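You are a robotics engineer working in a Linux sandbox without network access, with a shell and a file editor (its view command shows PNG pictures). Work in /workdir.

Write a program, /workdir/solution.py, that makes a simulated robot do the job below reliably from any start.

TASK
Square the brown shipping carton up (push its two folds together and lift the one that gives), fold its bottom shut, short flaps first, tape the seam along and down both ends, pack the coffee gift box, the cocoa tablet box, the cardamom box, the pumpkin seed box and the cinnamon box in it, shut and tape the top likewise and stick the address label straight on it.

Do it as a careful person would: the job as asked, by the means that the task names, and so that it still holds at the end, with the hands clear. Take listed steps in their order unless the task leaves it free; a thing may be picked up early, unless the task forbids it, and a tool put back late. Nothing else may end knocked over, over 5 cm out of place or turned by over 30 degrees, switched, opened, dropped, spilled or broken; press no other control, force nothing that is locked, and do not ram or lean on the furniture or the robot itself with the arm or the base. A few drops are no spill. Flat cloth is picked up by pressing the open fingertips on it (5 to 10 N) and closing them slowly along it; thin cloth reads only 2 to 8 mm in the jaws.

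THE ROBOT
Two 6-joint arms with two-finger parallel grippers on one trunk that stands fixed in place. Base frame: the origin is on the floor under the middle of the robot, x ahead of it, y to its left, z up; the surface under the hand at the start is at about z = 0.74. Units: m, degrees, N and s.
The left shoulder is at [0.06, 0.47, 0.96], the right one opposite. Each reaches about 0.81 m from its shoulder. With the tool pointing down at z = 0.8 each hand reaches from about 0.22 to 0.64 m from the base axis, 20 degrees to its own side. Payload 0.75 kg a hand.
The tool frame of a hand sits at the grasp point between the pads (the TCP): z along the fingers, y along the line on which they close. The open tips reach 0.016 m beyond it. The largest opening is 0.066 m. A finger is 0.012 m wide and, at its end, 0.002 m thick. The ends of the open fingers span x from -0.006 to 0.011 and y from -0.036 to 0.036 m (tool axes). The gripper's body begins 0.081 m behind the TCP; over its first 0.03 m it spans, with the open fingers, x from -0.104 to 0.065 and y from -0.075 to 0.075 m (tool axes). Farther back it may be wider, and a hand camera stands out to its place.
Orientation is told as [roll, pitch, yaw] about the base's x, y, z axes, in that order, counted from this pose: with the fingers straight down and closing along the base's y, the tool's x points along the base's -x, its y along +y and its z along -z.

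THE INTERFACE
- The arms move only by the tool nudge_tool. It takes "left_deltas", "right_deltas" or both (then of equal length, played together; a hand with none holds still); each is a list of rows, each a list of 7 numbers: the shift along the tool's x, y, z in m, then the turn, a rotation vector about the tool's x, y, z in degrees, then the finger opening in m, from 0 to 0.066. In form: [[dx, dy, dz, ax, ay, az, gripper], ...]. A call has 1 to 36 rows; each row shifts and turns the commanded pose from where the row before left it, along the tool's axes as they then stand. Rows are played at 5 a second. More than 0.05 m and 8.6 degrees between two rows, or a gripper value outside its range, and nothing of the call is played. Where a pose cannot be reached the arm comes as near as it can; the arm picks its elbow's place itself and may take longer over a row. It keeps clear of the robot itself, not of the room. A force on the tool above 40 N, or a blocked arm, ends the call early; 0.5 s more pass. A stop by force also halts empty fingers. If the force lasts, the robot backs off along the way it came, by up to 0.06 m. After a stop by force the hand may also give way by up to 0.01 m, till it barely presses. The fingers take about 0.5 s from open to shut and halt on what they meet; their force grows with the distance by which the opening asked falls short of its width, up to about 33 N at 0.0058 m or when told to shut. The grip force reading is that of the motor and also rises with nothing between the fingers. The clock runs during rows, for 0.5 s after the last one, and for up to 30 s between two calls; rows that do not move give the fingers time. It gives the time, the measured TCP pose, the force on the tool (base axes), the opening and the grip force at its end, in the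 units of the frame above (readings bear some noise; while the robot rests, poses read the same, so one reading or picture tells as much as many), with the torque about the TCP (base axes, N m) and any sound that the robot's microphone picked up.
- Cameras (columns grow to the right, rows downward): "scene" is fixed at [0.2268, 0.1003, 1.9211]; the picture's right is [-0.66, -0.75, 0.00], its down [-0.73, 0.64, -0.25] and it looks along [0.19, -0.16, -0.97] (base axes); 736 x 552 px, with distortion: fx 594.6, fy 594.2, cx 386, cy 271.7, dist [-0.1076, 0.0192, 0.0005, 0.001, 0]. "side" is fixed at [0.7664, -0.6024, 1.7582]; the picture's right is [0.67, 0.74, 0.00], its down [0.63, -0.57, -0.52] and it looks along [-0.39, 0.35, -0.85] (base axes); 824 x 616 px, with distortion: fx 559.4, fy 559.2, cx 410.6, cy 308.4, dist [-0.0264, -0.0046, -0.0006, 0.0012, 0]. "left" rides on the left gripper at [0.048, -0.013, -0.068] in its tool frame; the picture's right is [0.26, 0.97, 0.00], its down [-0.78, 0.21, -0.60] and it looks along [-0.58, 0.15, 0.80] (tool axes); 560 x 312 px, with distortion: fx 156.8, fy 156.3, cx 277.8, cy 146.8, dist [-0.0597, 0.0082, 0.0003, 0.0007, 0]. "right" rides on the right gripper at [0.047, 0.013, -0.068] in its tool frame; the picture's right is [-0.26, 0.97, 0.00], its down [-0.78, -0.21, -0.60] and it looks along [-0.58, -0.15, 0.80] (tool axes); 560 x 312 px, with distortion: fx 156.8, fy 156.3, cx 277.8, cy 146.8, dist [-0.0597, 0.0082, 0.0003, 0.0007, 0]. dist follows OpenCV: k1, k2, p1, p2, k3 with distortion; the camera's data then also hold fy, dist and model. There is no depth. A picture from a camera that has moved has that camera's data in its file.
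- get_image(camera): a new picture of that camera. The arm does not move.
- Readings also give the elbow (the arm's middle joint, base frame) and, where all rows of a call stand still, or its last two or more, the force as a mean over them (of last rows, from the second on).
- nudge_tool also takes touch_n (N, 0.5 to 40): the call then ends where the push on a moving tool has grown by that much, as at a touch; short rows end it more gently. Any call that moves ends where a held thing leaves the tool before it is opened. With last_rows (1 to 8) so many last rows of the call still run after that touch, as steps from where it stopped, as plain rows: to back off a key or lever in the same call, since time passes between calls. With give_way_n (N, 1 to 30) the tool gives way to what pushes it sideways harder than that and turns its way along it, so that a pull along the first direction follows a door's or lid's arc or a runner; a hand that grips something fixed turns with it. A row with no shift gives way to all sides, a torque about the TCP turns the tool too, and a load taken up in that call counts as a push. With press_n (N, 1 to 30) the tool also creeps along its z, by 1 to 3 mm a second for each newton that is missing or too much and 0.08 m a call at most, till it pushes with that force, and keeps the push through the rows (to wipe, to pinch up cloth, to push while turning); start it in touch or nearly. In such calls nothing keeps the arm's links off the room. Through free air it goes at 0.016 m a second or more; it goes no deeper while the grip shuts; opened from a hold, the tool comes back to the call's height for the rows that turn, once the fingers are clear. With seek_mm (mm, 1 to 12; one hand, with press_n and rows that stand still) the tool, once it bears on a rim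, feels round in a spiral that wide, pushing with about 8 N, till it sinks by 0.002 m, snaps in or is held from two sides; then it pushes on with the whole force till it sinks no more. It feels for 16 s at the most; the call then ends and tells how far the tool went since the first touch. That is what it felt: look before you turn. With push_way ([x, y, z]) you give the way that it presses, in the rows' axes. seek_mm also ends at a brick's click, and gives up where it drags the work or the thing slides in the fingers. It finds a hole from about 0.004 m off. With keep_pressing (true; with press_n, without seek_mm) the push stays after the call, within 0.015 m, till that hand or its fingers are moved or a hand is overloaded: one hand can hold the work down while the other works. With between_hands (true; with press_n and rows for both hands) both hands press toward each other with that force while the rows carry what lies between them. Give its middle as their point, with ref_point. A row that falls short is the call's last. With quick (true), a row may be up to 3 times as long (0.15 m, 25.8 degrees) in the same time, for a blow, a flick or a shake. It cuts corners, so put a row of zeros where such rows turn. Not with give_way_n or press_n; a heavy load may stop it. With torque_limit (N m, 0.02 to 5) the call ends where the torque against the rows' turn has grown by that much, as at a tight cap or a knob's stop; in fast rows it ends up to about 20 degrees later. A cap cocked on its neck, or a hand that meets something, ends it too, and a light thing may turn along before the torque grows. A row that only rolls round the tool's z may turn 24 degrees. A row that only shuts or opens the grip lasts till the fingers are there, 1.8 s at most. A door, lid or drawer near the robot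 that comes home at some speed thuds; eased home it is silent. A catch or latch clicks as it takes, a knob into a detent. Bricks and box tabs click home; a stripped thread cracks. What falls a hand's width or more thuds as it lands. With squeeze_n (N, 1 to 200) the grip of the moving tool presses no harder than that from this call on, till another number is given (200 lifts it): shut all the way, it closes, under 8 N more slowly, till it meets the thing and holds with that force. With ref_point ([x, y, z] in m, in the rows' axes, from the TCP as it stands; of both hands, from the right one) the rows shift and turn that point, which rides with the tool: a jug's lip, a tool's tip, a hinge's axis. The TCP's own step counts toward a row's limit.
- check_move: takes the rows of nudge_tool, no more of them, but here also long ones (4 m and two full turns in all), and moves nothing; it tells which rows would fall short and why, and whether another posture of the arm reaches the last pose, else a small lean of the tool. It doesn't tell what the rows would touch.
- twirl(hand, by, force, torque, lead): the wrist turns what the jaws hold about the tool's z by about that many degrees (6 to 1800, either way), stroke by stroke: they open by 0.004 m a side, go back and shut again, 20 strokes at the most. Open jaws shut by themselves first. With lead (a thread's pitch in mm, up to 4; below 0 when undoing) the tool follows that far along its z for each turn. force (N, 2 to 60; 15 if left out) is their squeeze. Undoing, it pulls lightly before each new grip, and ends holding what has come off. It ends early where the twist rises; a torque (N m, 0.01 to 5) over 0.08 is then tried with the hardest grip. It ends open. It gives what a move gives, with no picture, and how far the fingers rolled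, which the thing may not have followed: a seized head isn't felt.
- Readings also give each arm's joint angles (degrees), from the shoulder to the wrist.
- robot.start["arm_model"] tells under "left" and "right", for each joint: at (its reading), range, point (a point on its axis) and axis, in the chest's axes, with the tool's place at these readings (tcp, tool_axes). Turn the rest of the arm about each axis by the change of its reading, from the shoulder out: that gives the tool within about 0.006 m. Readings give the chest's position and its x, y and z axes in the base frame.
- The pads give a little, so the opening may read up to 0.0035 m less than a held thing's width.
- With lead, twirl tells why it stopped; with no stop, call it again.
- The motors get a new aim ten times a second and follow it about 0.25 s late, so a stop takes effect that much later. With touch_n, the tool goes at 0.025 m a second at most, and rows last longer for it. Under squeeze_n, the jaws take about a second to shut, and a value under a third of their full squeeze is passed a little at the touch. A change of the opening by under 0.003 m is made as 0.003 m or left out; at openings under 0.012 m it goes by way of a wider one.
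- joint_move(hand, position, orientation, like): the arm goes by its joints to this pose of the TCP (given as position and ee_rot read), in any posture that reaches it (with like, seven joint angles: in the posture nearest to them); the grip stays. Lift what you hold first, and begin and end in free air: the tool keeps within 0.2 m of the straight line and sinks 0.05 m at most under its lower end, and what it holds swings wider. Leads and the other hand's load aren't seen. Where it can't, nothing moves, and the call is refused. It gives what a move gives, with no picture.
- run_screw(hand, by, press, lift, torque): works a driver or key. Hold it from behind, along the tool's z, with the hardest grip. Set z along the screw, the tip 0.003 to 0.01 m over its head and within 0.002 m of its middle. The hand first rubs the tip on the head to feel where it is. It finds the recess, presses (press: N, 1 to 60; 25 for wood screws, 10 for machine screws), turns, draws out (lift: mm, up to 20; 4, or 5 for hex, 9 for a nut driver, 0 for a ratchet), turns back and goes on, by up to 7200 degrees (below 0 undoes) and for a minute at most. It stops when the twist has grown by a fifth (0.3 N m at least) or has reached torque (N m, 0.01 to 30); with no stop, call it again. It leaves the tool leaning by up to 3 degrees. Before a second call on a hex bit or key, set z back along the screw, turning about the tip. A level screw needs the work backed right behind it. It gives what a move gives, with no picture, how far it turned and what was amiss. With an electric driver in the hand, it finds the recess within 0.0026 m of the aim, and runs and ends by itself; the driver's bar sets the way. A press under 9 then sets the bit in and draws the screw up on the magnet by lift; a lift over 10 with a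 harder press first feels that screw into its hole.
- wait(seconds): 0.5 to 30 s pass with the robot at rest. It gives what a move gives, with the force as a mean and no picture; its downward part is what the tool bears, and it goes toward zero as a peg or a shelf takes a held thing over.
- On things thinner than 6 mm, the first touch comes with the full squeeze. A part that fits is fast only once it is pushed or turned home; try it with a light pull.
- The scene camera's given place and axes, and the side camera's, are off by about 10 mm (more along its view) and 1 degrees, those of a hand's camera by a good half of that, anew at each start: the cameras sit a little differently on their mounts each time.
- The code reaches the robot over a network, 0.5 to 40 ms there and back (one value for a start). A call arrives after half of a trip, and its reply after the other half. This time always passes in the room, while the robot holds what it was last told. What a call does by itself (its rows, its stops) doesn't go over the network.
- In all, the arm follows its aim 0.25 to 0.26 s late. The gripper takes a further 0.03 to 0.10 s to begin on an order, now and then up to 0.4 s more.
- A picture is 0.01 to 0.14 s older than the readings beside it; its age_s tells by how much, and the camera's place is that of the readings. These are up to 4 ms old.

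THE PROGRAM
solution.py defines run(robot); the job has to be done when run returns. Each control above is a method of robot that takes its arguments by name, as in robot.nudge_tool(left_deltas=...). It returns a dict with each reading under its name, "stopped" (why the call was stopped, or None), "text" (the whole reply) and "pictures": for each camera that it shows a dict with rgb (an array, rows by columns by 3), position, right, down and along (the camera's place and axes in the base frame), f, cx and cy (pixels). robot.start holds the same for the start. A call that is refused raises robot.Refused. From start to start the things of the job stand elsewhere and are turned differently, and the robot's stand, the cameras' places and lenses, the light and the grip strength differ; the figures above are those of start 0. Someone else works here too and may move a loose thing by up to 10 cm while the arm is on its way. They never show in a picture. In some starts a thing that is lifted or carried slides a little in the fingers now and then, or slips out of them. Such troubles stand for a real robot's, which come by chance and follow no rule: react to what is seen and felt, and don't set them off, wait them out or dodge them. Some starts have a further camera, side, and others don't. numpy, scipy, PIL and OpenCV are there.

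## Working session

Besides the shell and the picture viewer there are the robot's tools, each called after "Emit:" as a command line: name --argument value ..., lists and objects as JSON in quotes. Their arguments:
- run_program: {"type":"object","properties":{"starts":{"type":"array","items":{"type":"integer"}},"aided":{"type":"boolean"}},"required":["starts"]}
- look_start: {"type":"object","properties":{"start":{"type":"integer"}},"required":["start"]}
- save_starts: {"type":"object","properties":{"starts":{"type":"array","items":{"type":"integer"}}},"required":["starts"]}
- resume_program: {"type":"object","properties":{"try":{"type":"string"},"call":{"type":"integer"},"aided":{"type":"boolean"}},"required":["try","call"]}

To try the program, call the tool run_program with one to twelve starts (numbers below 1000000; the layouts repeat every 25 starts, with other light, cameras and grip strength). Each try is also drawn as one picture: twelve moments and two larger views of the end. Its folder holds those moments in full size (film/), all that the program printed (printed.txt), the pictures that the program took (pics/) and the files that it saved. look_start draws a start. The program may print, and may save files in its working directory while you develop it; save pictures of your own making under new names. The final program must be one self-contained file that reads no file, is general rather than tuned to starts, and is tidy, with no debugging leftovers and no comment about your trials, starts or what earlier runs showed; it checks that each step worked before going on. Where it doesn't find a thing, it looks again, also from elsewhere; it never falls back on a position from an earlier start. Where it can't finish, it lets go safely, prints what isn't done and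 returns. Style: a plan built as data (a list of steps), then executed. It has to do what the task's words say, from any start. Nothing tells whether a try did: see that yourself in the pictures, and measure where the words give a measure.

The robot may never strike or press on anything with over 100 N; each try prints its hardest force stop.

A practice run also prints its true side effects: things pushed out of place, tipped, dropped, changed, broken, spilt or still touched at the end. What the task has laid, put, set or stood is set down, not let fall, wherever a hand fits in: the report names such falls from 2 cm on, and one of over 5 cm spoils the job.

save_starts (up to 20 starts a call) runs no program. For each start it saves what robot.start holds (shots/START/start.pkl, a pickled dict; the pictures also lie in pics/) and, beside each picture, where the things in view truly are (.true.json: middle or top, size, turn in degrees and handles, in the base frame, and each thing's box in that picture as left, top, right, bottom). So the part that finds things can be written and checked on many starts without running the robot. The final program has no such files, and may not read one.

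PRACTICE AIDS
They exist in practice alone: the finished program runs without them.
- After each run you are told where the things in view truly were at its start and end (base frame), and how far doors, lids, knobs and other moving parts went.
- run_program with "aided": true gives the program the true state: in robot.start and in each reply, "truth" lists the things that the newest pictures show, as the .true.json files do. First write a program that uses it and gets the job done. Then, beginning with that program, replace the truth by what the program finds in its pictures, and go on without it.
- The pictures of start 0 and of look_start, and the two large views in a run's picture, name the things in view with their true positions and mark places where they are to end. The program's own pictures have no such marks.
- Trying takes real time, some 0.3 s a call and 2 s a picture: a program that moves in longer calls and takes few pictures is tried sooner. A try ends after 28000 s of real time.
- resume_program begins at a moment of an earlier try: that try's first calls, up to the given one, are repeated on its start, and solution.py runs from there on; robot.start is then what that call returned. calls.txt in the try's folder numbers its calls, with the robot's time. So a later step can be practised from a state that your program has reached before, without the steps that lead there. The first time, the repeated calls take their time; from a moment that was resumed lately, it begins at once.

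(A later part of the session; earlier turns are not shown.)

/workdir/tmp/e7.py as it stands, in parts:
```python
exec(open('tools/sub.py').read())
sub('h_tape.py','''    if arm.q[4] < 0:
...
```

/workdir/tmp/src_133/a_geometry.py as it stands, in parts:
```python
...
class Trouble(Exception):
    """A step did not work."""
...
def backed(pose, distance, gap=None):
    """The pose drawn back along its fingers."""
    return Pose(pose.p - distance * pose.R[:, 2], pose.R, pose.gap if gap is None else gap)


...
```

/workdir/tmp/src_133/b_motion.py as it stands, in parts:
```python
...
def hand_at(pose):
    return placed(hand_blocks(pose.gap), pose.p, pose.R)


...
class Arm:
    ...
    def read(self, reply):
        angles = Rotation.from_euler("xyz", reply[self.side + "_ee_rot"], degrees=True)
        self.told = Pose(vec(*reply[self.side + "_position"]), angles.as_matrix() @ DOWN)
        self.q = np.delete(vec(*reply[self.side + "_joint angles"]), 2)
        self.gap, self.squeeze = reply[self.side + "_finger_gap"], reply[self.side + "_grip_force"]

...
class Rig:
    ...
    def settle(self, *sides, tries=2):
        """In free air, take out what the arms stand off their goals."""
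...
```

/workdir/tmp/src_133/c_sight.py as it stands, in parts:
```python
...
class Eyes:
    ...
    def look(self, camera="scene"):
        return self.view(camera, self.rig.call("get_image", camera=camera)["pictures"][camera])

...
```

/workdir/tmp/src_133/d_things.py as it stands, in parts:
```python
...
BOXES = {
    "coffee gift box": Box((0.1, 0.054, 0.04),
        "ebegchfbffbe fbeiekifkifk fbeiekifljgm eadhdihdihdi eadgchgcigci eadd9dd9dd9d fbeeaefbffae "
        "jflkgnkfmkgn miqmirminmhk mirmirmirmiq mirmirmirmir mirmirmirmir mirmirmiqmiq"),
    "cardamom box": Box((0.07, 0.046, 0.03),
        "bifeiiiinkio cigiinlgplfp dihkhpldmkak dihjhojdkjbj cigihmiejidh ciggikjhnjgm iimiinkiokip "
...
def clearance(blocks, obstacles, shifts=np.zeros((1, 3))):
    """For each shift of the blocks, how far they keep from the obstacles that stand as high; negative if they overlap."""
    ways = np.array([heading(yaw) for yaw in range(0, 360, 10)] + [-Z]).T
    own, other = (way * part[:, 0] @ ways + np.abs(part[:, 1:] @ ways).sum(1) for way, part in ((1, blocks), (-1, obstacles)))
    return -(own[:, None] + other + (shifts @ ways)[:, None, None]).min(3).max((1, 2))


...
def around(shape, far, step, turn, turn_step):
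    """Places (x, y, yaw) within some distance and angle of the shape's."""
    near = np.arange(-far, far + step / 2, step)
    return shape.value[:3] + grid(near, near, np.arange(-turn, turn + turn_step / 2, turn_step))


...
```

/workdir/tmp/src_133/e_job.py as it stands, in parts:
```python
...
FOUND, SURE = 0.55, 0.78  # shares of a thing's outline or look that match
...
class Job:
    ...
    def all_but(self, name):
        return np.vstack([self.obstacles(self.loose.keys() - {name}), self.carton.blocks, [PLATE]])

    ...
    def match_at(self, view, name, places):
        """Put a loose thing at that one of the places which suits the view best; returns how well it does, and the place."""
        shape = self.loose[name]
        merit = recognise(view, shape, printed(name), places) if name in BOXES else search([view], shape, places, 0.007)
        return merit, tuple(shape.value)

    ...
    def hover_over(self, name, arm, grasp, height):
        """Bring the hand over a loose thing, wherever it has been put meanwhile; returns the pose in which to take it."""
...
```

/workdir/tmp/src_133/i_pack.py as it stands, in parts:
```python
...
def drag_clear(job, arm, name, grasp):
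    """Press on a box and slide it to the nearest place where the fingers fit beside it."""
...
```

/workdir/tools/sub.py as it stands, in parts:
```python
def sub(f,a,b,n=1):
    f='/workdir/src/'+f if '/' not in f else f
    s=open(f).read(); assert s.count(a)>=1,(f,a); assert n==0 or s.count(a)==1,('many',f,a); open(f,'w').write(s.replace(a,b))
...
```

View /workdir/tmp/m1.png

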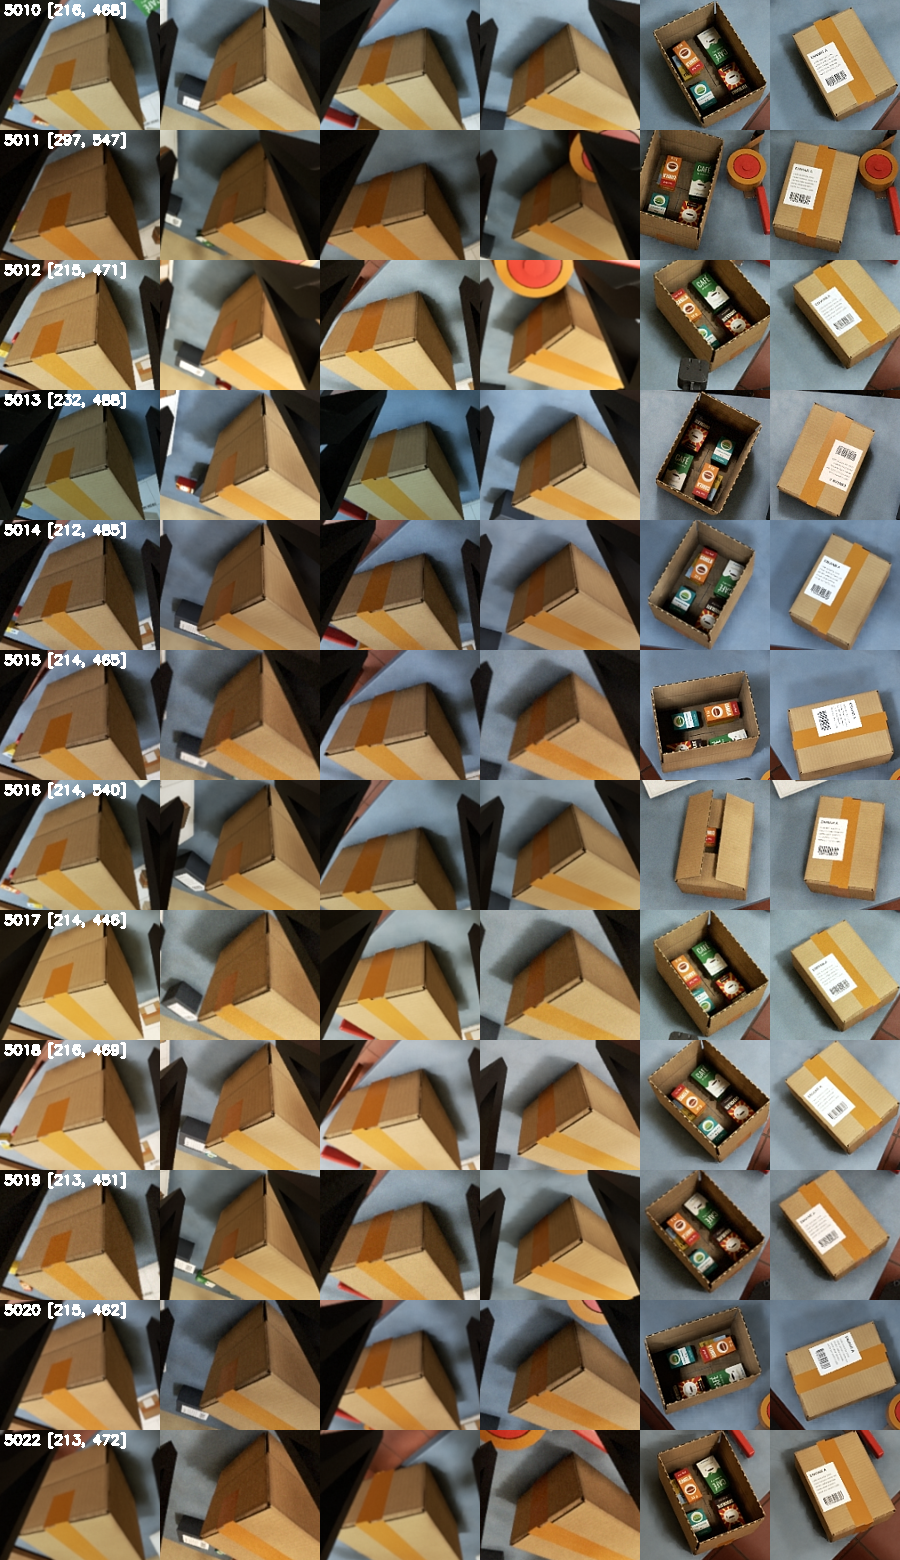

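View /workdir/tmp/m2.png

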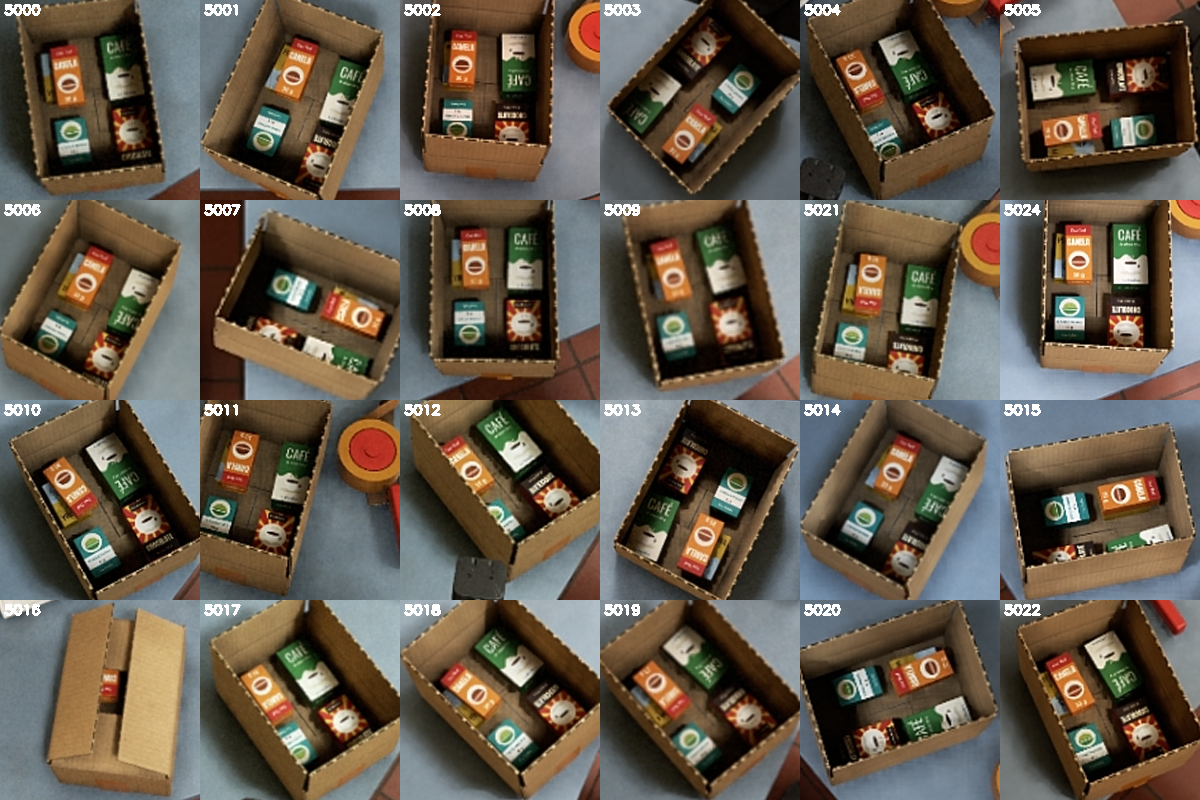

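```bash
cd /workdir && cat src/i_pack.py && sed -n 60,158p src/e_job.py
```

```text
# --------------------------------------------------------------------------- turning over and packing

def on_long_walls(site, grip, roll, squeeze):
    """Fingertips on both long walls, at grip (along, up) from their middle before the carton was rolled by that angle.

    The right ones press midway between the left ones, so that both of these bear and the carton cannot swing."""
    turn, pitch = rotation(-roll * site.across), roll / 10  # the fingertips hold only end on
    return [tips_at(site.at(0, way * (WIDTH / 2 - squeeze), 0) + turn @ (grip[0] * site.along + grip[1] * Z),
                    turn @ aim(-way * site.across * cos(pitch) + site.along * sin(pitch), x=site.along), gap)
            for way, gap in ((1, 0.064), (-1, 0.014))]


def roll_carton(job, site, grip):
    """Press the carton between both hands, and roll it a quarter turn to stand at that site."""
    rig, start, end = job.rig, job.site, job.room_for(site, *on_long_walls(site, grip, 90, -0.015))
    if start.level in (end.level, ON_BOTTOM):
        return

    def held(roll, lift, squeeze=0.004):
        share, level = roll / 90, (start if roll < 45 else end).level
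        site = Site(start.centre + share * (end.centre - start.centre), start.yaw + share * wrap(end.yaw - start.yaw),
                    level + lift * (0.97 - level))
        return on_long_walls(site, grip, roll, squeeze)

    rig.swing(*map(Arm.start_of, rig.arms.values(), zip(held(0, 1, -0.03), held(0, 0), held(45, 1), held(90, 1), held(90, 0))))
    rig.move(*held(0, 0, -0.02))
    rig.settle()
    rig.move(*held(0, 0), step=0.004, rest=2)
    forces('squeezed'); angles()
    rig.follow([held(roll, lift) for roll, lift in ((0, 0.3), (8, 0.7), (20, 1), (35, 1))], step=0.012, turn=5)
    forces('rolled'); angles()
    rig.follow([held(roll, lift) for roll, lift in ((50, 1), (70, 1), (82, 0.7), (90, 0.25))], step=0.012, turn=5)
    forces('rolled'); angles()
    rig.move(*held(90, 0), step=0.005)
    forces('down'); angles()
    rig.move(*held(90, 0, -0.025), step=0.008)
    rig.move(*held(90, 1, -0.04))
    job.inspect(*(Carton(site, UP if site.level == ON_BOTTOM else SHUT) for site in (end, start)))
    require(job.site.level == end.level, "the carton has not rolled over")


Slot = namedtuple("Slot", "along across height roll pitches")  # the hand leans so as to fit between the flaps
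FLOOR = TABLE + 2 * SHEET


def holding_box(size, slot, pitch, centre, axes):
    """The tool's pose on a box with this centre and these axes; a negative pitch leans as a positive, the hand turned round."""
    fingers = aim(-Z * cos(pitch) - X * sin(abs(pitch)), x=X if pitch >= 0 else -X)
    return Pose(centre + axes @ vec(-0.2 * slot.along, 0, size[2] / 2 - 0.007), axes @ fingers, min(size[1] + 0.016, OPEN))


def on_box(job, arm, name, slot, box):
    """The pose in which to take the lying box, from whichever end suits the arm and the things around."""
    size = 2 * np.linalg.norm(box.blocks[0, 1:], axis=1)

    def merit(pose):
        q = np.array([arm.joints_for(arm.eased(backed(pose, height))) for height in (0, 0.07)])
        freedom = min((q - JOINT_MIN).min(), (JOINT_MAX - q).min(), q[:, 4].min(), 25) - abs(q[0, 5]) / 30
        room = clearance(hand_at(pose), job.all_but(name))[0]
        return freedom + 2000 * min(room, 0.015) - 1000 * arm.strain(pose)

    return max((holding_box(size, slot, pitch, box.blocks[0, 0], rot_z(box.yaw + turn))
                for pitch in slot.pitches for turn in (0, 180)), key=merit)


def drag_clear(job, arm, name, grasp):
    """Press on a box and slide it to the nearest place where the fingers fit beside it."""
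    box, others, move = job.loose[name], job.all_but(name), partial(job.rig.move_one, arm)
    shifts = grid(np.arange(-0.08, 0.085, 0.01), np.arange(-0.08, 0.085, 0.01), [0])
    shifts = shifts[box.centre[0] + shifts[:, 0] > job.near_edge + 0.06]
    room = np.minimum(clearance(hand_at(grasp), others, shifts), 0.015)
    room += sum(np.minimum(clearance(box.blocks, others, share * shifts), 0.005) for share in (0.3, 0.6, 1))
    strain = vec(*(arm.strain(shifted(grasp, shift)) for shift in shifts))
    shift = shifts[np.argmax(10 * room - np.linalg.norm(shifts, axis=1) - 3 * strain)]
    top = tips_at(box.blocks[0, 0] + box.blocks[0, 3], grasp.R, 0.02)
    move([top._replace(p=arm.goal.p), backed(top, 0.015)], step=0.012)
    move([shifted(top, -0.012 * Z), shifted(top, 1.15 * shift - 0.012 * Z), shifted(top, shift + 0.02 * Z)], step=0.005)
    move(backed(shifted(top, shift), 0.11))
    log('dragged', mm(shift))


def pack_box(job, name, slot):
    """Take a box from the table and set it down in its slot in the carton."""
    rig, box = job.rig, job.loose[name]
    arm, size = rig.left if box.centre[1] > 0 else rig.right, BOXES[name].size
    move, site, outward = partial(rig.move_one, arm), job.site, np.sign(slot.across) * job.site.across
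    for _ in range(3):
        grasp = job.hover_over(name, arm, partial(on_box, job, arm, name, slot), 0.078)
        log('room', mm(clearance(hand_at(grasp), job.all_but(name))))
        if clearance(hand_at(grasp), job.all_but(name))[0] > -0.003:
            break
        drag_clear(job, arm, name, grasp)
    move(backed(grasp, 0.035), step=0.012)
    rig.settle(arm.side)
    move(grasp, step=0.008)
    rig.grip(**{arm.side: 0})
    job.taken = Taken(arm, name, grasp)
    move(shifted(grasp, 0.05 * Z, 0), step=0.012)
    boxlog(name, arm, 'lifted')
    require(abs(arm.gap - size[1]) < 0.006, f"the {name} is not between the fingers")

    centre = flat(site.at(slot.along, slot.across, 0))
    centre[2] = FLOOR + slot.height + (size[1] * sin(slot.roll) + size[2] * cos(slot.roll)) / 2
    pitch = min(slot.pitches, key=lambda pitch: abs(sin(pitch) + grasp.R[2, 0]))
    down = holding_box(size, slot, pitch, centre, rot_z(site.yaw) @ rot_x(-np.sign(slot.across) * slot.roll))._replace(gap=0)
    inward = -np.sign(slot.along) * site.along
    way_in = [Pose(vec(*(down.p + aside * outward + ahead * inward)[:2], max(z, down.p[2] + 0.012)), down.R, 0)
              for aside, ahead, z in ((-0.02, 0.025, 1), (-0.014, 0.02, 0.945), (0, 0.015, 0.9), (0, 0.012, 0.86),
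                                      (-0.012, 0.006, 0.835), (-0.006, 0, 0.815), (0, 0, 0))]
    high = Pose(flat(grasp.p) + Z, grasp.R, 0)
    rig.swing_one(arm, [high, way_in[0]])
    rig.settle(arm.side)
    boxlog(name, arm, 'over')
    require(abs(arm.gap - size[1]) < 0.006, f"the {name} has slipped from the fingers")
    for aside in (0, -0.008, 0.008):  # anew if the hand comes to rest on a flap's edge
        move([shifted(pose, aside * outward) for pose in way_in[1:5]] + way_in[5:], step=0.01)
        boxlog(name, arm, 'in')
        move(down, step=0.005, rest=2)
        boxlog(name, arm, 'down')
        if arm.pose.p[2] < down.p[2] + 0.02:
            break
    require(arm.pose.p[2] < down.p[2] + 0.04, f"the {name} does not go down into the carton")
    job.taken = None
    rig.grip(**{arm.side: grasp.gap})
    boxlog(name, arm, 'open')
    move([pose._replace(gap=grasp.gap) for pose in way_in[::-1]], step=0.012)
    boxlog(name, arm, 'out')
    arm.trim[:] = 0
    rig.swing_one(arm, [high, PARKED])
    view = job.glance(UP)
    require(view, "the carton is not where it was")
    require(name not in job.update(view), f"the {name} is not in the carton")
    del job.loose[name]


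def fold_top_short_flaps(job, along):
    """Fold both short flaps in, wedge them with the right hand's open fingers, and shut the back flap on them with the left."""
    rig, site = job.rig, job.site
    if job.carton.flaps[:2].min() > 70:
        return

    def upright(point, lean, gap=OPEN):
        return tips_at(point, aim(site.across * sin(lean) - Z * cos(lean), x=-site.across), gap)

    def folded(angle, off=0):
        far = on_flap(site.at(-LENGTH / 2, 0.008, SHORT_HINGE), -site.along, angle, 0.071, off)
        return (on_short_flap(site, 1, angle, np.interp(angle, (30, 90), (0.06, 0.045)), 57, off),
                upright(far + OPEN / 2 * site.along, 6))

    def wedge(along, across, up, lean=15, gap=OPEN):
        return upright(site.at(along, across, SHORT_HINGE + up), lean, gap)

    def trapping(angle, off=0):
        return on_long_flaps(site, angle, along, off)[0]

    come_down_to(rig, folded(0, 0.02))
    rig.follow([folded(angle) for angle in (0, 15, 30, 45, 60, 75, 90, 105)], step=0.006)
    angles('both'); wedgelog()
    rig.move(folded(124)[0], [wedge(-0.004, 0, -0.025, 10), wedge(0, -0.008, -0.04)], step=0.005)
    rig.move(right=wedge(0.001 - rig.right.lag @ site.along, -0.008, -0.039 - rig.right.lag[2] / 2), step=0.005)
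    angles('wedge'); wedgelog()
    rig.move(left=[folded(90)[0], backed(folded(90)[0], 0.04), shifted(backed(folded(90)[0], 0.04), 0.09 * Z)], step=0.012)
    angles('left out'); wedgelog()
    rig.move(left=[shifted(trapping(0, 0.02), 0.06 * Z), trapping(0, 0.02)], step=0.015)
    rig.move(left=[trapping(angle) for angle in (0, 15, 30, 45, 60, 75)], step=0.006)
    angles('trap')
    rig.grip(right=0.02)
    angles('narrow')
    rig.move(right=[backed(rig.right.goal, 0.07), wedge(-0.02, -0.05, 0.13, 10, 0)], step=0.01)
    rig.move(left=[trapping(angle) for angle in (90, TRAPPED)], step=0.006)
    rig.swing(right=PARKED)
    angles('right out')
    view = job.glance((0, 88, 90, 90))
    require(view and abs(rig.left.tips[2] - site.level - LONG_HINGE) < 0.012 and lid_shows(view, job.site, 1),
            "the back flap does not lie on the short ones")
            fits += [fitted(deepcopy(shape), searched, (14,)) for shape in shapes for searched in (views, views[1:])]
        merit, shape = max(fits, key=lambda pair: pair[0])
        require(merit > 0.34, "the carton does not look as it should")
        self.carton = shape
        self.update(views[0])
        return views[0]

    def glance(self, flaps=SHUT):
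        """Follow up from above where the standing carton has slid to; returns the view, if the carton shows in it."""
        view, shape = self.eyes.look(), Carton(self.site, flaps, 1, 0)
        sightings = fit([(view, shape)], [shape], (16, 8, 3))
        report(self, shape, [view], sightings)
        if match(sightings, 2.5) > 0.45:
            self.carton = shape
            return view
        return None

    def match_at(self, view, name, places):
        """Put a loose thing at that one of the places which suits the view best; returns how well it does, and the place."""
        shape = self.loose[name]
        merit = recognise(view, shape, printed(name), places) if name in BOXES else search([view], shape, places, 0.007)
        return merit, tuple(shape.value)

    def all_over(self, view, name):
        """The places on the table where the view has the colour of a loose thing."""
        spots = partial(spots_of, view, self.carton.blocks, self.near_edge)
        if name in BOXES:
            return turned(spots("not table", TABLE + BOXES[name].size[2]), np.arange(0, 360, 12))
        if name == "tape gun":
            return turned(spots("red", 0.78), np.arange(0, 360, 8))
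        return turned(spots("white", 0.815), np.arange(90, 270, 8))

    def find(self, view, name):
        """Look for a loose thing where it was, and then all over the table; returns whether it shows."""
        shape, before = self.loose[name], self.loose[name].value.copy()
        merit, place = self.match_at(view, name, around(shape, 0.012, 0.004, 12, 4))
        confirmed(self, name, view, merit)
        if merit < SURE:
            merit, place = max((merit, place), self.match_at(view, name, self.all_over(view, name)))
        put(shape, place if merit > FOUND else before)
        return merit > FOUND

    def update(self, view):
        """Follow up the loose things whose places are in sight; returns those found."""
        return [name for name, shape in self.loose.items()
                if view.shows(shape.blocks[0, 0] + CROSS @ shape.blocks[0, 1:]).all() and self.find(view, name)]

    def hover_over(self, name, arm, grasp, height):
        """Bring the hand over a loose thing, wherever it has been put meanwhile; returns the pose in which to take it."""
        shape, move = self.loose[name], partial(self.rig.swing_one, arm)
        for _ in range(4):
            move(PARKED)
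            view = self.eyes.look()
            if name not in self.update(view):
                self.find(view, name)
            aimed, centre, yaw = grasp(shape), shape.centre, shape.yaw
            move([backed(aimed, 0.12), backed(aimed, height)])
            self.rig.settle(arm.side)
            view = self.eyes.look(arm.side)
            if self.find(view, name) and norm(shape.centre - centre) < 0.025 and abs(wrap(shape.yaw - yaw)) < 20:
                seen(self, name, view)
                turn = rot_z(shape.yaw - yaw)
                return Pose(shape.centre + turn @ (aimed.p - centre), turn @ aimed.R, aimed.gap)
            move(backed(aimed, 0.12))
        raise Trouble(f"the {name} is not to be found")


def survey(job):
    """Find the things and, from pictures of them in many postures, the faults of the arms and cameras."""
    rig, eyes = job.rig, job.eyes
    rig.swing(PARKED, PARKED)
    before = eyes.look()
    job.near_edge, job.carton = table_edge(before), Carton(Site(vec(0.45, 0.05, 0), 0, LYING, 2), wall_doubt=0)
    search([before], job.carton, around(job.carton, 0.24, 0.015, 44, 4), 0.012)
    require(match(fit([(before, job.carton)], [job.carton, eyes.scene], (8, 4, 3))) > 0.5, "the flat carton is not to be seen")
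    marks = [job.carton] + [shape for name, shape in job.loose.items() if job.find(before, name)]
    views = []
    for side in SIDES:
        for q in SURVEY:
            rig.swing(**{side: Posture(q)})
            views.append(eyes.look(side))
        rig.swing(**{side: PARKED})
    after = eyes.look()
    marks = [shape for shape in marks if match([Sighting(after, shape, 3)]) > 0.8 * match([Sighting(before, shape, 3)])]
    require(job.carton in marks, "the carton has been moved")
    require(calibrate(job, views, after, marks), "the pictures from the hands do not agree with the one from above")
    job.near_edge = table_edge(after)
    for name in job.loose:
        require(any(job.find(view, name) for view in [after] + views), f"the {name} is not to be seen")


def calibrate(job, views, scene, marks):
    arms, fingers = job.rig.arms.values(), [(view, Fingers()) for view in views]
    fit(fingers, [arm.mount for arm in arms], (22, 12, 5))
    guesses = [job.eyes.scene, *marks, *(guess for arm in arms for guess in (arm.offsets, arm.seat))]
    fit([(view, job.carton) for view in views] + [(scene, shape) for shape in marks], guesses, (36, 20, 10))
    guesses += [arm.mount for arm in arms] + [view.guesses[-1] for view in views]
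    sightings = fit([(view, shape) for view in views + [scene] for shape in marks] + fingers, guesses, (6, 3))
    return all(match([s for s in sightings if s.view.arm is arm and s.shape is job.carton]) > 0.5 for arm in arms)
```

```bash
cd /workdir && for r in 134_start5002 134_start5006 135_start5012 135_start5014 135_start5016 135_start5011; do echo $r; ls runs/$r/pics | grep png | awk -F_ '$1>255' | sed 's/.png//; s/_scene/s/; s/_left/l/; s/_right/r/' | tr '\n' ' '; echo; done; head -3 runs/135_start5016/calls.txt; cat runs/135_start5016/pics/000_scene.json | head -c 600
```

```text
134_start5002
256l 257r 268s 269l 270r 272s 276l 279s 281l 297s 299s 303l 318s 320s 323l 338s 339l 340r 343s 345l 356s 358s 362r 376s 378s 382r 398s 409s 410l 411r 427s 439s 441s 445r 463s 464l 470s 471l 484s 506s 508l 509r 512s 516l 528s 554s 
134_start5006
266s 268s 271l 282s 283l 284r 287s 291l 307s 309s 311l 324s 326s 328r 341s 343s 345r 356s 366s 367l 368r 384s 394s 396s 400r 416s 417l 423s 424l 436s 459s 461l 462r 465s 468l 478s 500s 
135_start5012
265s 267s 270l 284s 285l 286r 289s 293l 308s 310s 313l 327s 329s 332r 346s 348s 351r 365s 376s 377l 378r 393s 404s 406s 409r 426s 427l 433s 434l 446s 469s 471l 472r 475s 478l 493s 519s 
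135_start5014
256r 258s 262l 276s 277l 278r 281s 284l 301s 303s 305l 317s 319s 323l 338s 340s 343r 357s 359s 363r 377s 388s 389l 390r 406s 418s 420s 423r 439s 440l 446s 447l 459s 483s 485l 486r 489s 492l 506s 530s 
135_start5016
256s 257l 258r 260s 263l 279s 281s 283l 298s 300s 303l 318s 320s 323r 333s 334l 335r 338s 341r 355s 357s 360r 374s 384s 385l 386r 402s 414s 416s 420r 438s 439l 440r 442s 444r 462s 472s 474s 478r 494s 495l 501s 502l 514s 538s 540l 541r 544s 548l 559s 581s 
135_start5011
256l 269s 295s 297l 298r 311s 312l 313r 324s 325l 326r 337s 338l 339r 341s 344l 359s 361s 365l 378s 380s 384l 398s 400s 404r 419s 421s 425r 440s 451s 452l 453r 467s 479s 481s 485r 501s 502l 508s 509l 521s 545s 547l 548r 551s 555l 567s 589s 
1 4.4 s nudge_tool
2 5.2 s joint_move
3 6.0 s joint_move
{"position": [0.0047, -0.0258, 1.8355], "right": [-0.3096, -0.9509, 0.0], "down": [-0.8761, 0.2852, -0.3888], "along": [0.3697, -0.1204, -0.9213], "f": 549.3, "cx": 386.0, "cy": 271.7, "fy": 548.9, "dist": [-0.1076, 0.0192, 0.0005, 0.001, 0], "model": "radial", "age_s": 0.042}
```

```bash
cd /workdir && cat > tmp/mis.py <<'EOF'
import cv2,numpy as np,json
rows=[]
for r,seq in (('134_start5002',['320_scene','323_left','338_scene','345_left']),('134_start5006',['268_scene','271_left','282_scene','291_left']),('135_start5012',['267_scene','270_left','284_scene','293_left']),('135_start5014',['258_scene','262_left','276_scene','284_left']),('135_start5016',['320_scene','323_right','333_scene','341_right'])):
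    row=[]
    for s in seq:
        x=cv2.imread('runs/%s/pics/%s.png'%(r,s))
        x=cv2.resize(x,(320,240),interpolation=cv2.INTER_AREA) if 'scene' in s else cv2.resize(x[:,72:488],(320,240))
        cv2.putText(x,r[-4:]+' '+s,(4,14),0,.45,(255,255,255),2); row.append(x)
    rows.append(np.hstack(row))
cv2.imwrite('tmp/m.png',np.vstack(rows))
EOF
python tmp/mis.py
```

```text
(no output)
```

View /workdir/tmp/m.png

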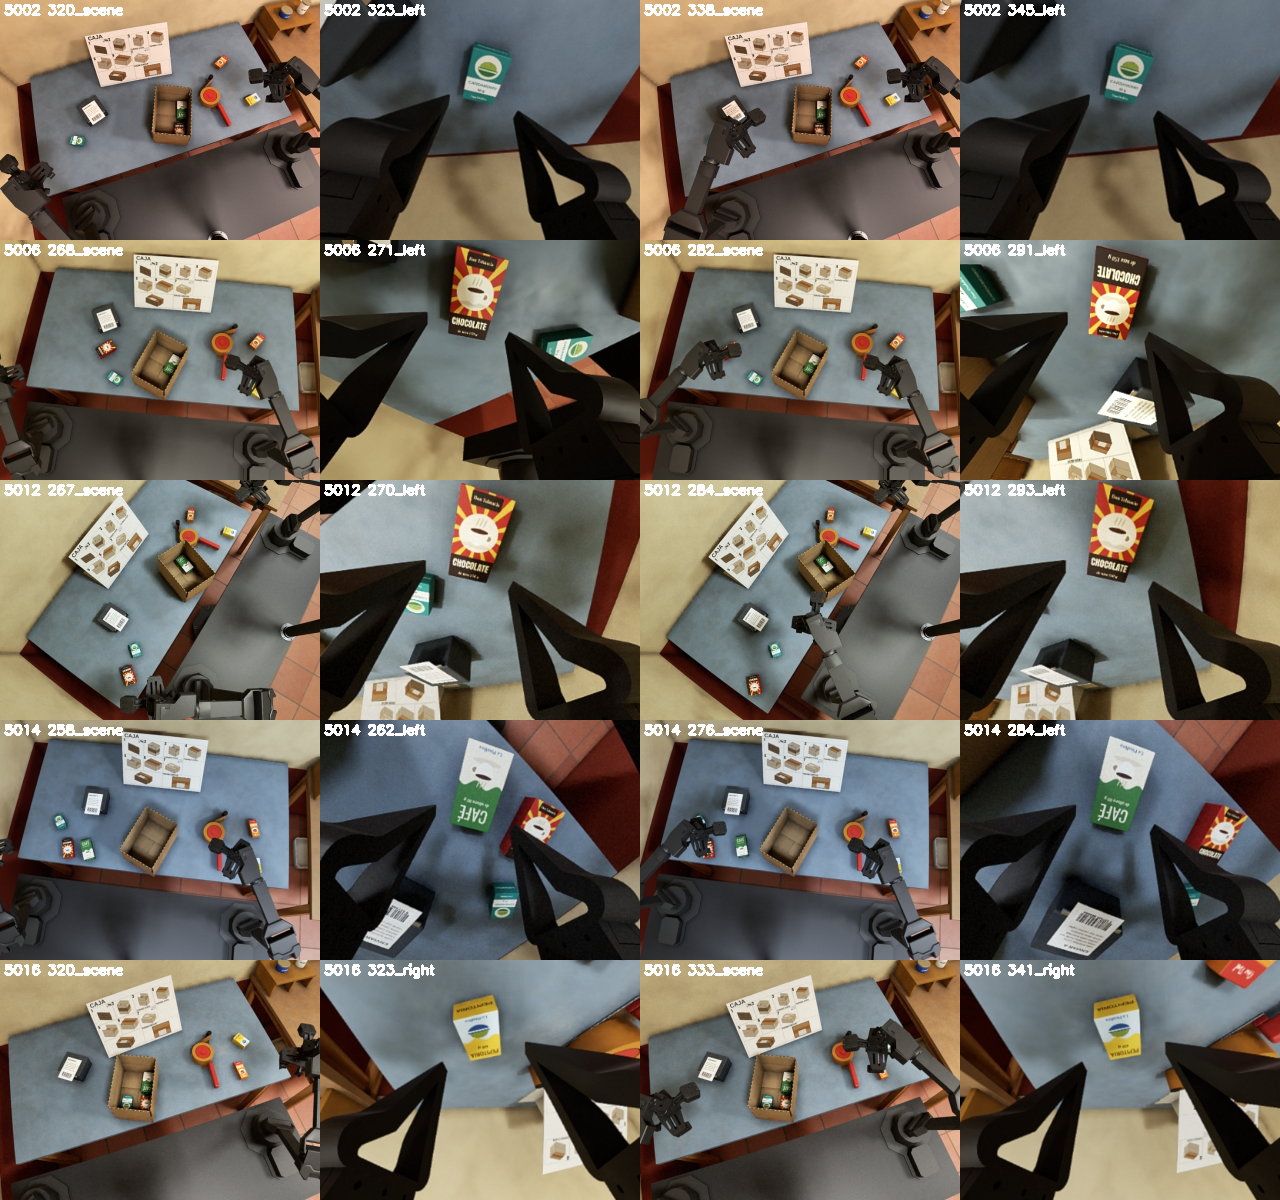

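```bash
cd /workdir && grep -n "def recognise" -A32 src/d_things.py; grep -n "SURE\|FOUND" src/*.py | head; grep -n "def shows" -A14 src/c_sight.py; grep -n "def around" -A8 src/*.py; grep -h " down " runs/130_*/log.txt runs/129_*/log.txt | grep -v gun | awk '{print $1, $0}' | sed 's/.*lag \[ *[-0-9]* *[-0-9]* *\([-0-9]*\)\].*/\1/' | sort -n | tr '\n' ' '; echo; grep -h " down " runs/130_start4019/log.txt runs/130_start4022/log.txt runs/130_start4023/log.txt | cut -c1-170
```

```text
174:def recognise(view, box, look, places):
175-    """Put the box near that one of the places where its top has most of the look; returns how much, up to 1."""
176-    if not len(places):
177-        return 0
178-    for step, kept in ((0.003, 20), (0.001, 1), (0.001, 1)):
179-        colours = top_colours(view, box, places)
180-        alike = correlation(colours, look, 1) * ramp(np.linalg.norm((colours - look).mean(1)[:, :2], axis=1), 0.5, 0.25)
181-        if kept == 1:
182-            alike *= np.sqrt(correlation(colours, look, 13))
183-        best = places[np.argsort(-alike)[:kept]]
184-        put(box, best[0])
185-        places = (best[:, None] - best[0] + around(box, 2 * step, step, 2000 * step, 1000 * step)).reshape(-1, 3)
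186-    return alike.max()
187-
188-
189-def spots_of(view, taken, near_edge, colour, z, far=0.74):
190-    """Points at the height z over the table, round which the view has the colour and none of the blocks taken."""
191-    spots = grid(np.arange(near_edge + 0.01, far, 0.008), np.arange(-0.7, 0.7, 0.008), [z])
192-    spots = spots[evidence(view, colour, spots[:, None] + grid([-0.007, 0, 0.007], [-0.007, 0, 0.007], [0])) > 0.7]
193-    spots = spots[evidence(view, "table", spots[:, None] + [0.1 * heading(yaw) for yaw in range(0, 360, 20)]) > 0.25]
194-    return spots[~covers(taken, view.eye, spots - view.eye)]
195-
196-
197-def table_edge(view):
198-    """The x at which the table begins."""
199-    xs = np.arange(0.4, 0.18, -0.002)
200-    blue = view.sample(view.shade("table"), view.project(grid(xs, np.arange(-0.55, 0.55, 0.02), [TABLE]).reshape(len(xs), -1, 3)))
201-    return xs[np.argmax(np.append(blue.mean(1)[:-1] < 0.15, True))]
src/e_job.py:7:FOUND, SURE = 0.55, 0.78  # shares of a thing's outline or look that match
src/e_job.py:97:        if merit < SURE:
src/e_job.py:99:        put(shape, place if merit > FOUND else before)
src/e_job.py:100:        return merit > FOUND
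src/j_label.py:98:    require(found > FOUND and abs(wrap(label.yaw - site.yaw)) < 5, "the label does not lie straight on the carton")
74:    def shows(self, points):
75-        ahead = (points - self.eye) @ self.axes[:, 2] > 0.02
76-        return ahead & (self.sample(self.shades["clear"], self.project(points)[:, None])[:, 0] > 0.5)
77-
78-    def balance(self, table=None):
79-        """Tell each pixel's log red and log blue over green and its light relative to the table's; returns these."""
80-        logs = np.log(cv2.GaussianBlur(self.rgb, (0, 0), 0.7) + 8)
81-        colours = np.dstack([logs[..., 0] - logs[..., 1], logs[..., 2] - logs[..., 1], logs.mean(2)])
82-        shown = WORK_AREA[self.shows(WORK_AREA)]
83-        if len(shown) > 100:
84-            seen = self.sample(colours, self.project(shown)[:, None])[:, 0]
85-            seen = seen[seen[:, 2] > np.percentile(seen[:, 2], 90) - 0.8]
86-            blueness = seen[:, 1] - seen[:, 0]
87-            if table is None:
88-                table = np.median(seen[blueness > np.percentile(blueness, 85) - 0.15], axis=0)
src/d_things.py:135:def around(shape, far, step, turn, turn_step):
src/d_things.py-136-    """Places (x, y, yaw) within some distance and angle of the shape's."""
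src/d_things.py-137-    near = np.arange(-far, far + step / 2, step)
src/d_things.py-138-    return shape.value[:3] + grid(near, near, np.arange(-turn, turn + turn_step / 2, turn_step))
src/d_things.py-139-
src/d_things.py-140-
src/d_things.py-141-def turned(spots, yaws):
src/d_things.py-142-    return np.c_[np.repeat(spots[:, :2], len(yaws), axis=0), np.tile(yaws, len(spots))]
src/d_things.py-143-
-2 -1 0 0 1 1 1 1 1 1 1 1 1 1 1 2 2 2 2 2 2 2 2 2 2 2 3 3 3 3 3 3 4 4 4 4 4 4 5 5 5 5 5 6 6 6 6 8 8 8 8 9 9 10 10 12 12 13 13 13 
   coff down 227 hand [10 -1 15] tilt 23 at [-63 -36  43] yaw -2 slid [1 1] lag [-6 -2 13] gap 0.0524
   coco down 271 hand [13  0 12] tilt 22 at [ 58 -40  27] yaw 2 slid [1 1] lag [-2  1  2] gap 0.0516
   card down 295 hand [14  2  9] tilt 21 at [45 37 22] yaw -1 slid [1 1] lag [-2  0  1] gap 0.044
   pump down 315 hand [ 7 -2 15] tilt 20 at [-55  45  24] yaw 1 slid [1 1] lag [1 3 2] gap 0.0472
   cinn down 334 hand [ 7 -1 15] tilt 17 at [-56  37  55] yaw -0 slid [1 1] lag [-1  1  8] gap 0.038
   coff down 315 hand [ 9 -1 15] tilt 23 at [-59 -35  43] yaw -2 slid [-1  3] lag [-3 -1 13] gap 0.0524
   coco down 334 hand [11  0 12] tilt 22 at [ 56 -42  28] yaw 1 slid [-2  3] lag [-2 -2  2] gap 0.0513
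   card down 355 hand [10  1  6] tilt 20 at [47 37 27] yaw 0 slid [-2  3] lag [2 2 4] gap 0.0442
   pump down 374 hand [-9  0 14] tilt 20 at [-57  38  24] yaw -2 slid [-2  3] lag [-1  0  1] gap 0.0473
   cinn down 393 hand [-7  1 15] tilt 16 at [-52  35  50] yaw 1 slid [-2  3] lag [3 1 3] gap 0.0382
   coff down 330 hand [-2 -1 16] tilt 22 at [-56 -39  33] yaw -2 slid [-3  5] lag [-4 -1  5] gap 0.0526
   coco down 349 hand [11 -1 11] tilt 22 at [ 55 -42  39] yaw 2 slid [-2  3] lag [-2 -2 12] gap 0.052
   card down 370 hand [10  0  6] tilt 19 at [42 33 35] yaw -0 slid [-2  3] lag [-2 -2 13] gap 0.0445
   pump down 388 hand [ 5 -1 19] tilt 21 at [-53  45  25] yaw -1 slid [-2  4] lag [1 4 8] gap 0.0472
   cinn down 408 hand [ 6 -1 16] tilt 16 at [-54  37  50] yaw -0 slid [-4  4] lag [0 1 5] gap 0.0382
```

```bash
cd /workdir && python - <<'EOF'
exec(open('tools/sub.py').read())
sub('i_pack.py','''def pack_box(job, name, slot):
    """Take a box from the table and set it down in its slot in the carton."""
    rig, box = job.rig, job.loose[name]
    arm, size = rig.left if box.centre[1] > 0 else rig.right, BOXES[name].size
    move, site, outward = partial(rig.move_one, arm), job.site, np.sign(slot.across) * job.site.across
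    for _ in range(3):
        grasp = job.hover_over(name, arm, partial(on_box, job, arm, name, slot), 0.078)
        log('room', mm(clearance(hand_at(grasp), job.all_but(name))))
        if clearance(hand_at(grasp), job.all_but(name))[0] > -0.003:
            break
        drag_clear(job, arm, name, grasp)
    move(backed(grasp, 0.035), step=0.012)
    rig.settle(arm.side)
    move(grasp, step=0.008)
''','''def close_in(job, arm, name, slot):
    """Bring the open fingers just over a box, and see that it lies between them; returns the pose in which to take it."""
    box, move = job.loose[name], partial(job.rig.move_one, arm)
    for _ in range(4):
        grasp = job.hover_over(name, arm, partial(on_box, job, arm, name, slot), 0.078)
        log('room', mm(clearance(hand_at(grasp), job.all_but(name))))
        if clearance(hand_at(grasp), job.all_but(name))[0] < -0.003:
            drag_clear(job, arm, name, grasp)
            continue
        move(backed(grasp, 0.035), step=0.012)
        job.rig.settle(arm.side)
        centre = box.centre
        merit, _ = job.match_at(job.eyes.look(arm.side), name, around(box, 0.004, 0.004, 4, 4))
        log('  close', name[:4], '%.2f' % merit, mm(box.centre - centre))
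        if merit > FOUND:
            return grasp
        move(backed(grasp, 0.12))
    raise Trouble(f"the fingers cannot be brought round the {name}")


def pack_box(job, name, slot):
    """Take a box from the table and set it down in its slot in the carton."""
    rig = job.rig
    arm, size = rig.left if job.loose[name].centre[1] > 0 else rig.right, BOXES[name].size
    move, site, outward = partial(rig.move_one, arm), job.site, np.sign(slot.across) * job.site.across
    grasp = close_in(job, arm, name, slot)
    move(grasp, step=0.008)
''')
EOF
grep -h "room\|dragged" runs/127_*/log.txt runs/130_*/log.txt | grep -v "MARK" | sort | uniq -c | sort -k3 | awk '$2=="dragged" || $3 ~ /-/' | head -20; grep -n "MARK.*pack_box" runs/130_start4018/log.txt runs/130_start4020/log.txt; grep -n "TROUBLE" runs/130_start4018/log.txt runs/130_start4020/log.txt
```

```text
      1 dragged [ 20 -40   0]
      1 room [-10]
      1 room [-16]
      1 room [-1]
      1 room [-21]
      1 dragged [-30   0   0]
      1 dragged [-40  20   0]
      1 dragged [-50   0   0]
      1 room [-9]
runs/130_start4018/log.txt:151:MARK 225 pack_box_coff
runs/130_start4018/log.txt:164:MARK 244 pack_box_coco
runs/130_start4018/log.txt:180:MARK 264 pack_box_coco
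runs/130_start4018/log.txt:194:MARK 281 pack_box_card
runs/130_start4018/log.txt:207:MARK 299 pack_box_pump
runs/130_start4018/log.txt:220:MARK 318 pack_box_cinn
runs/130_start4020/log.txt:143:MARK 226 pack_box_coff
runs/130_start4020/log.txt:156:MARK 244 pack_box_coco
runs/130_start4020/log.txt:173:MARK 264 pack_box_coco
runs/130_start4020/log.txt:187:MARK 281 pack_box_card
runs/130_start4020/log.txt:200:MARK 296 pack_box_pump
runs/130_start4020/log.txt:213:MARK 316 pack_box_cinn
runs/130_start4018/log.txt:169:TROUBLE 254 pack_box_coco the cocoa tablet box is not between the fingers
runs/130_start4020/log.txt:162:TROUBLE 253 pack_box_coco the cocoa tablet box is not between the fingers
```

```bash
cd /workdir && printf "exec(open('/workdir/dev/h.py').read())\ndef run(robot): drive(robot,None,'pack_box_cinn',4)\n" > solution.py
```

```text
(no output)
```

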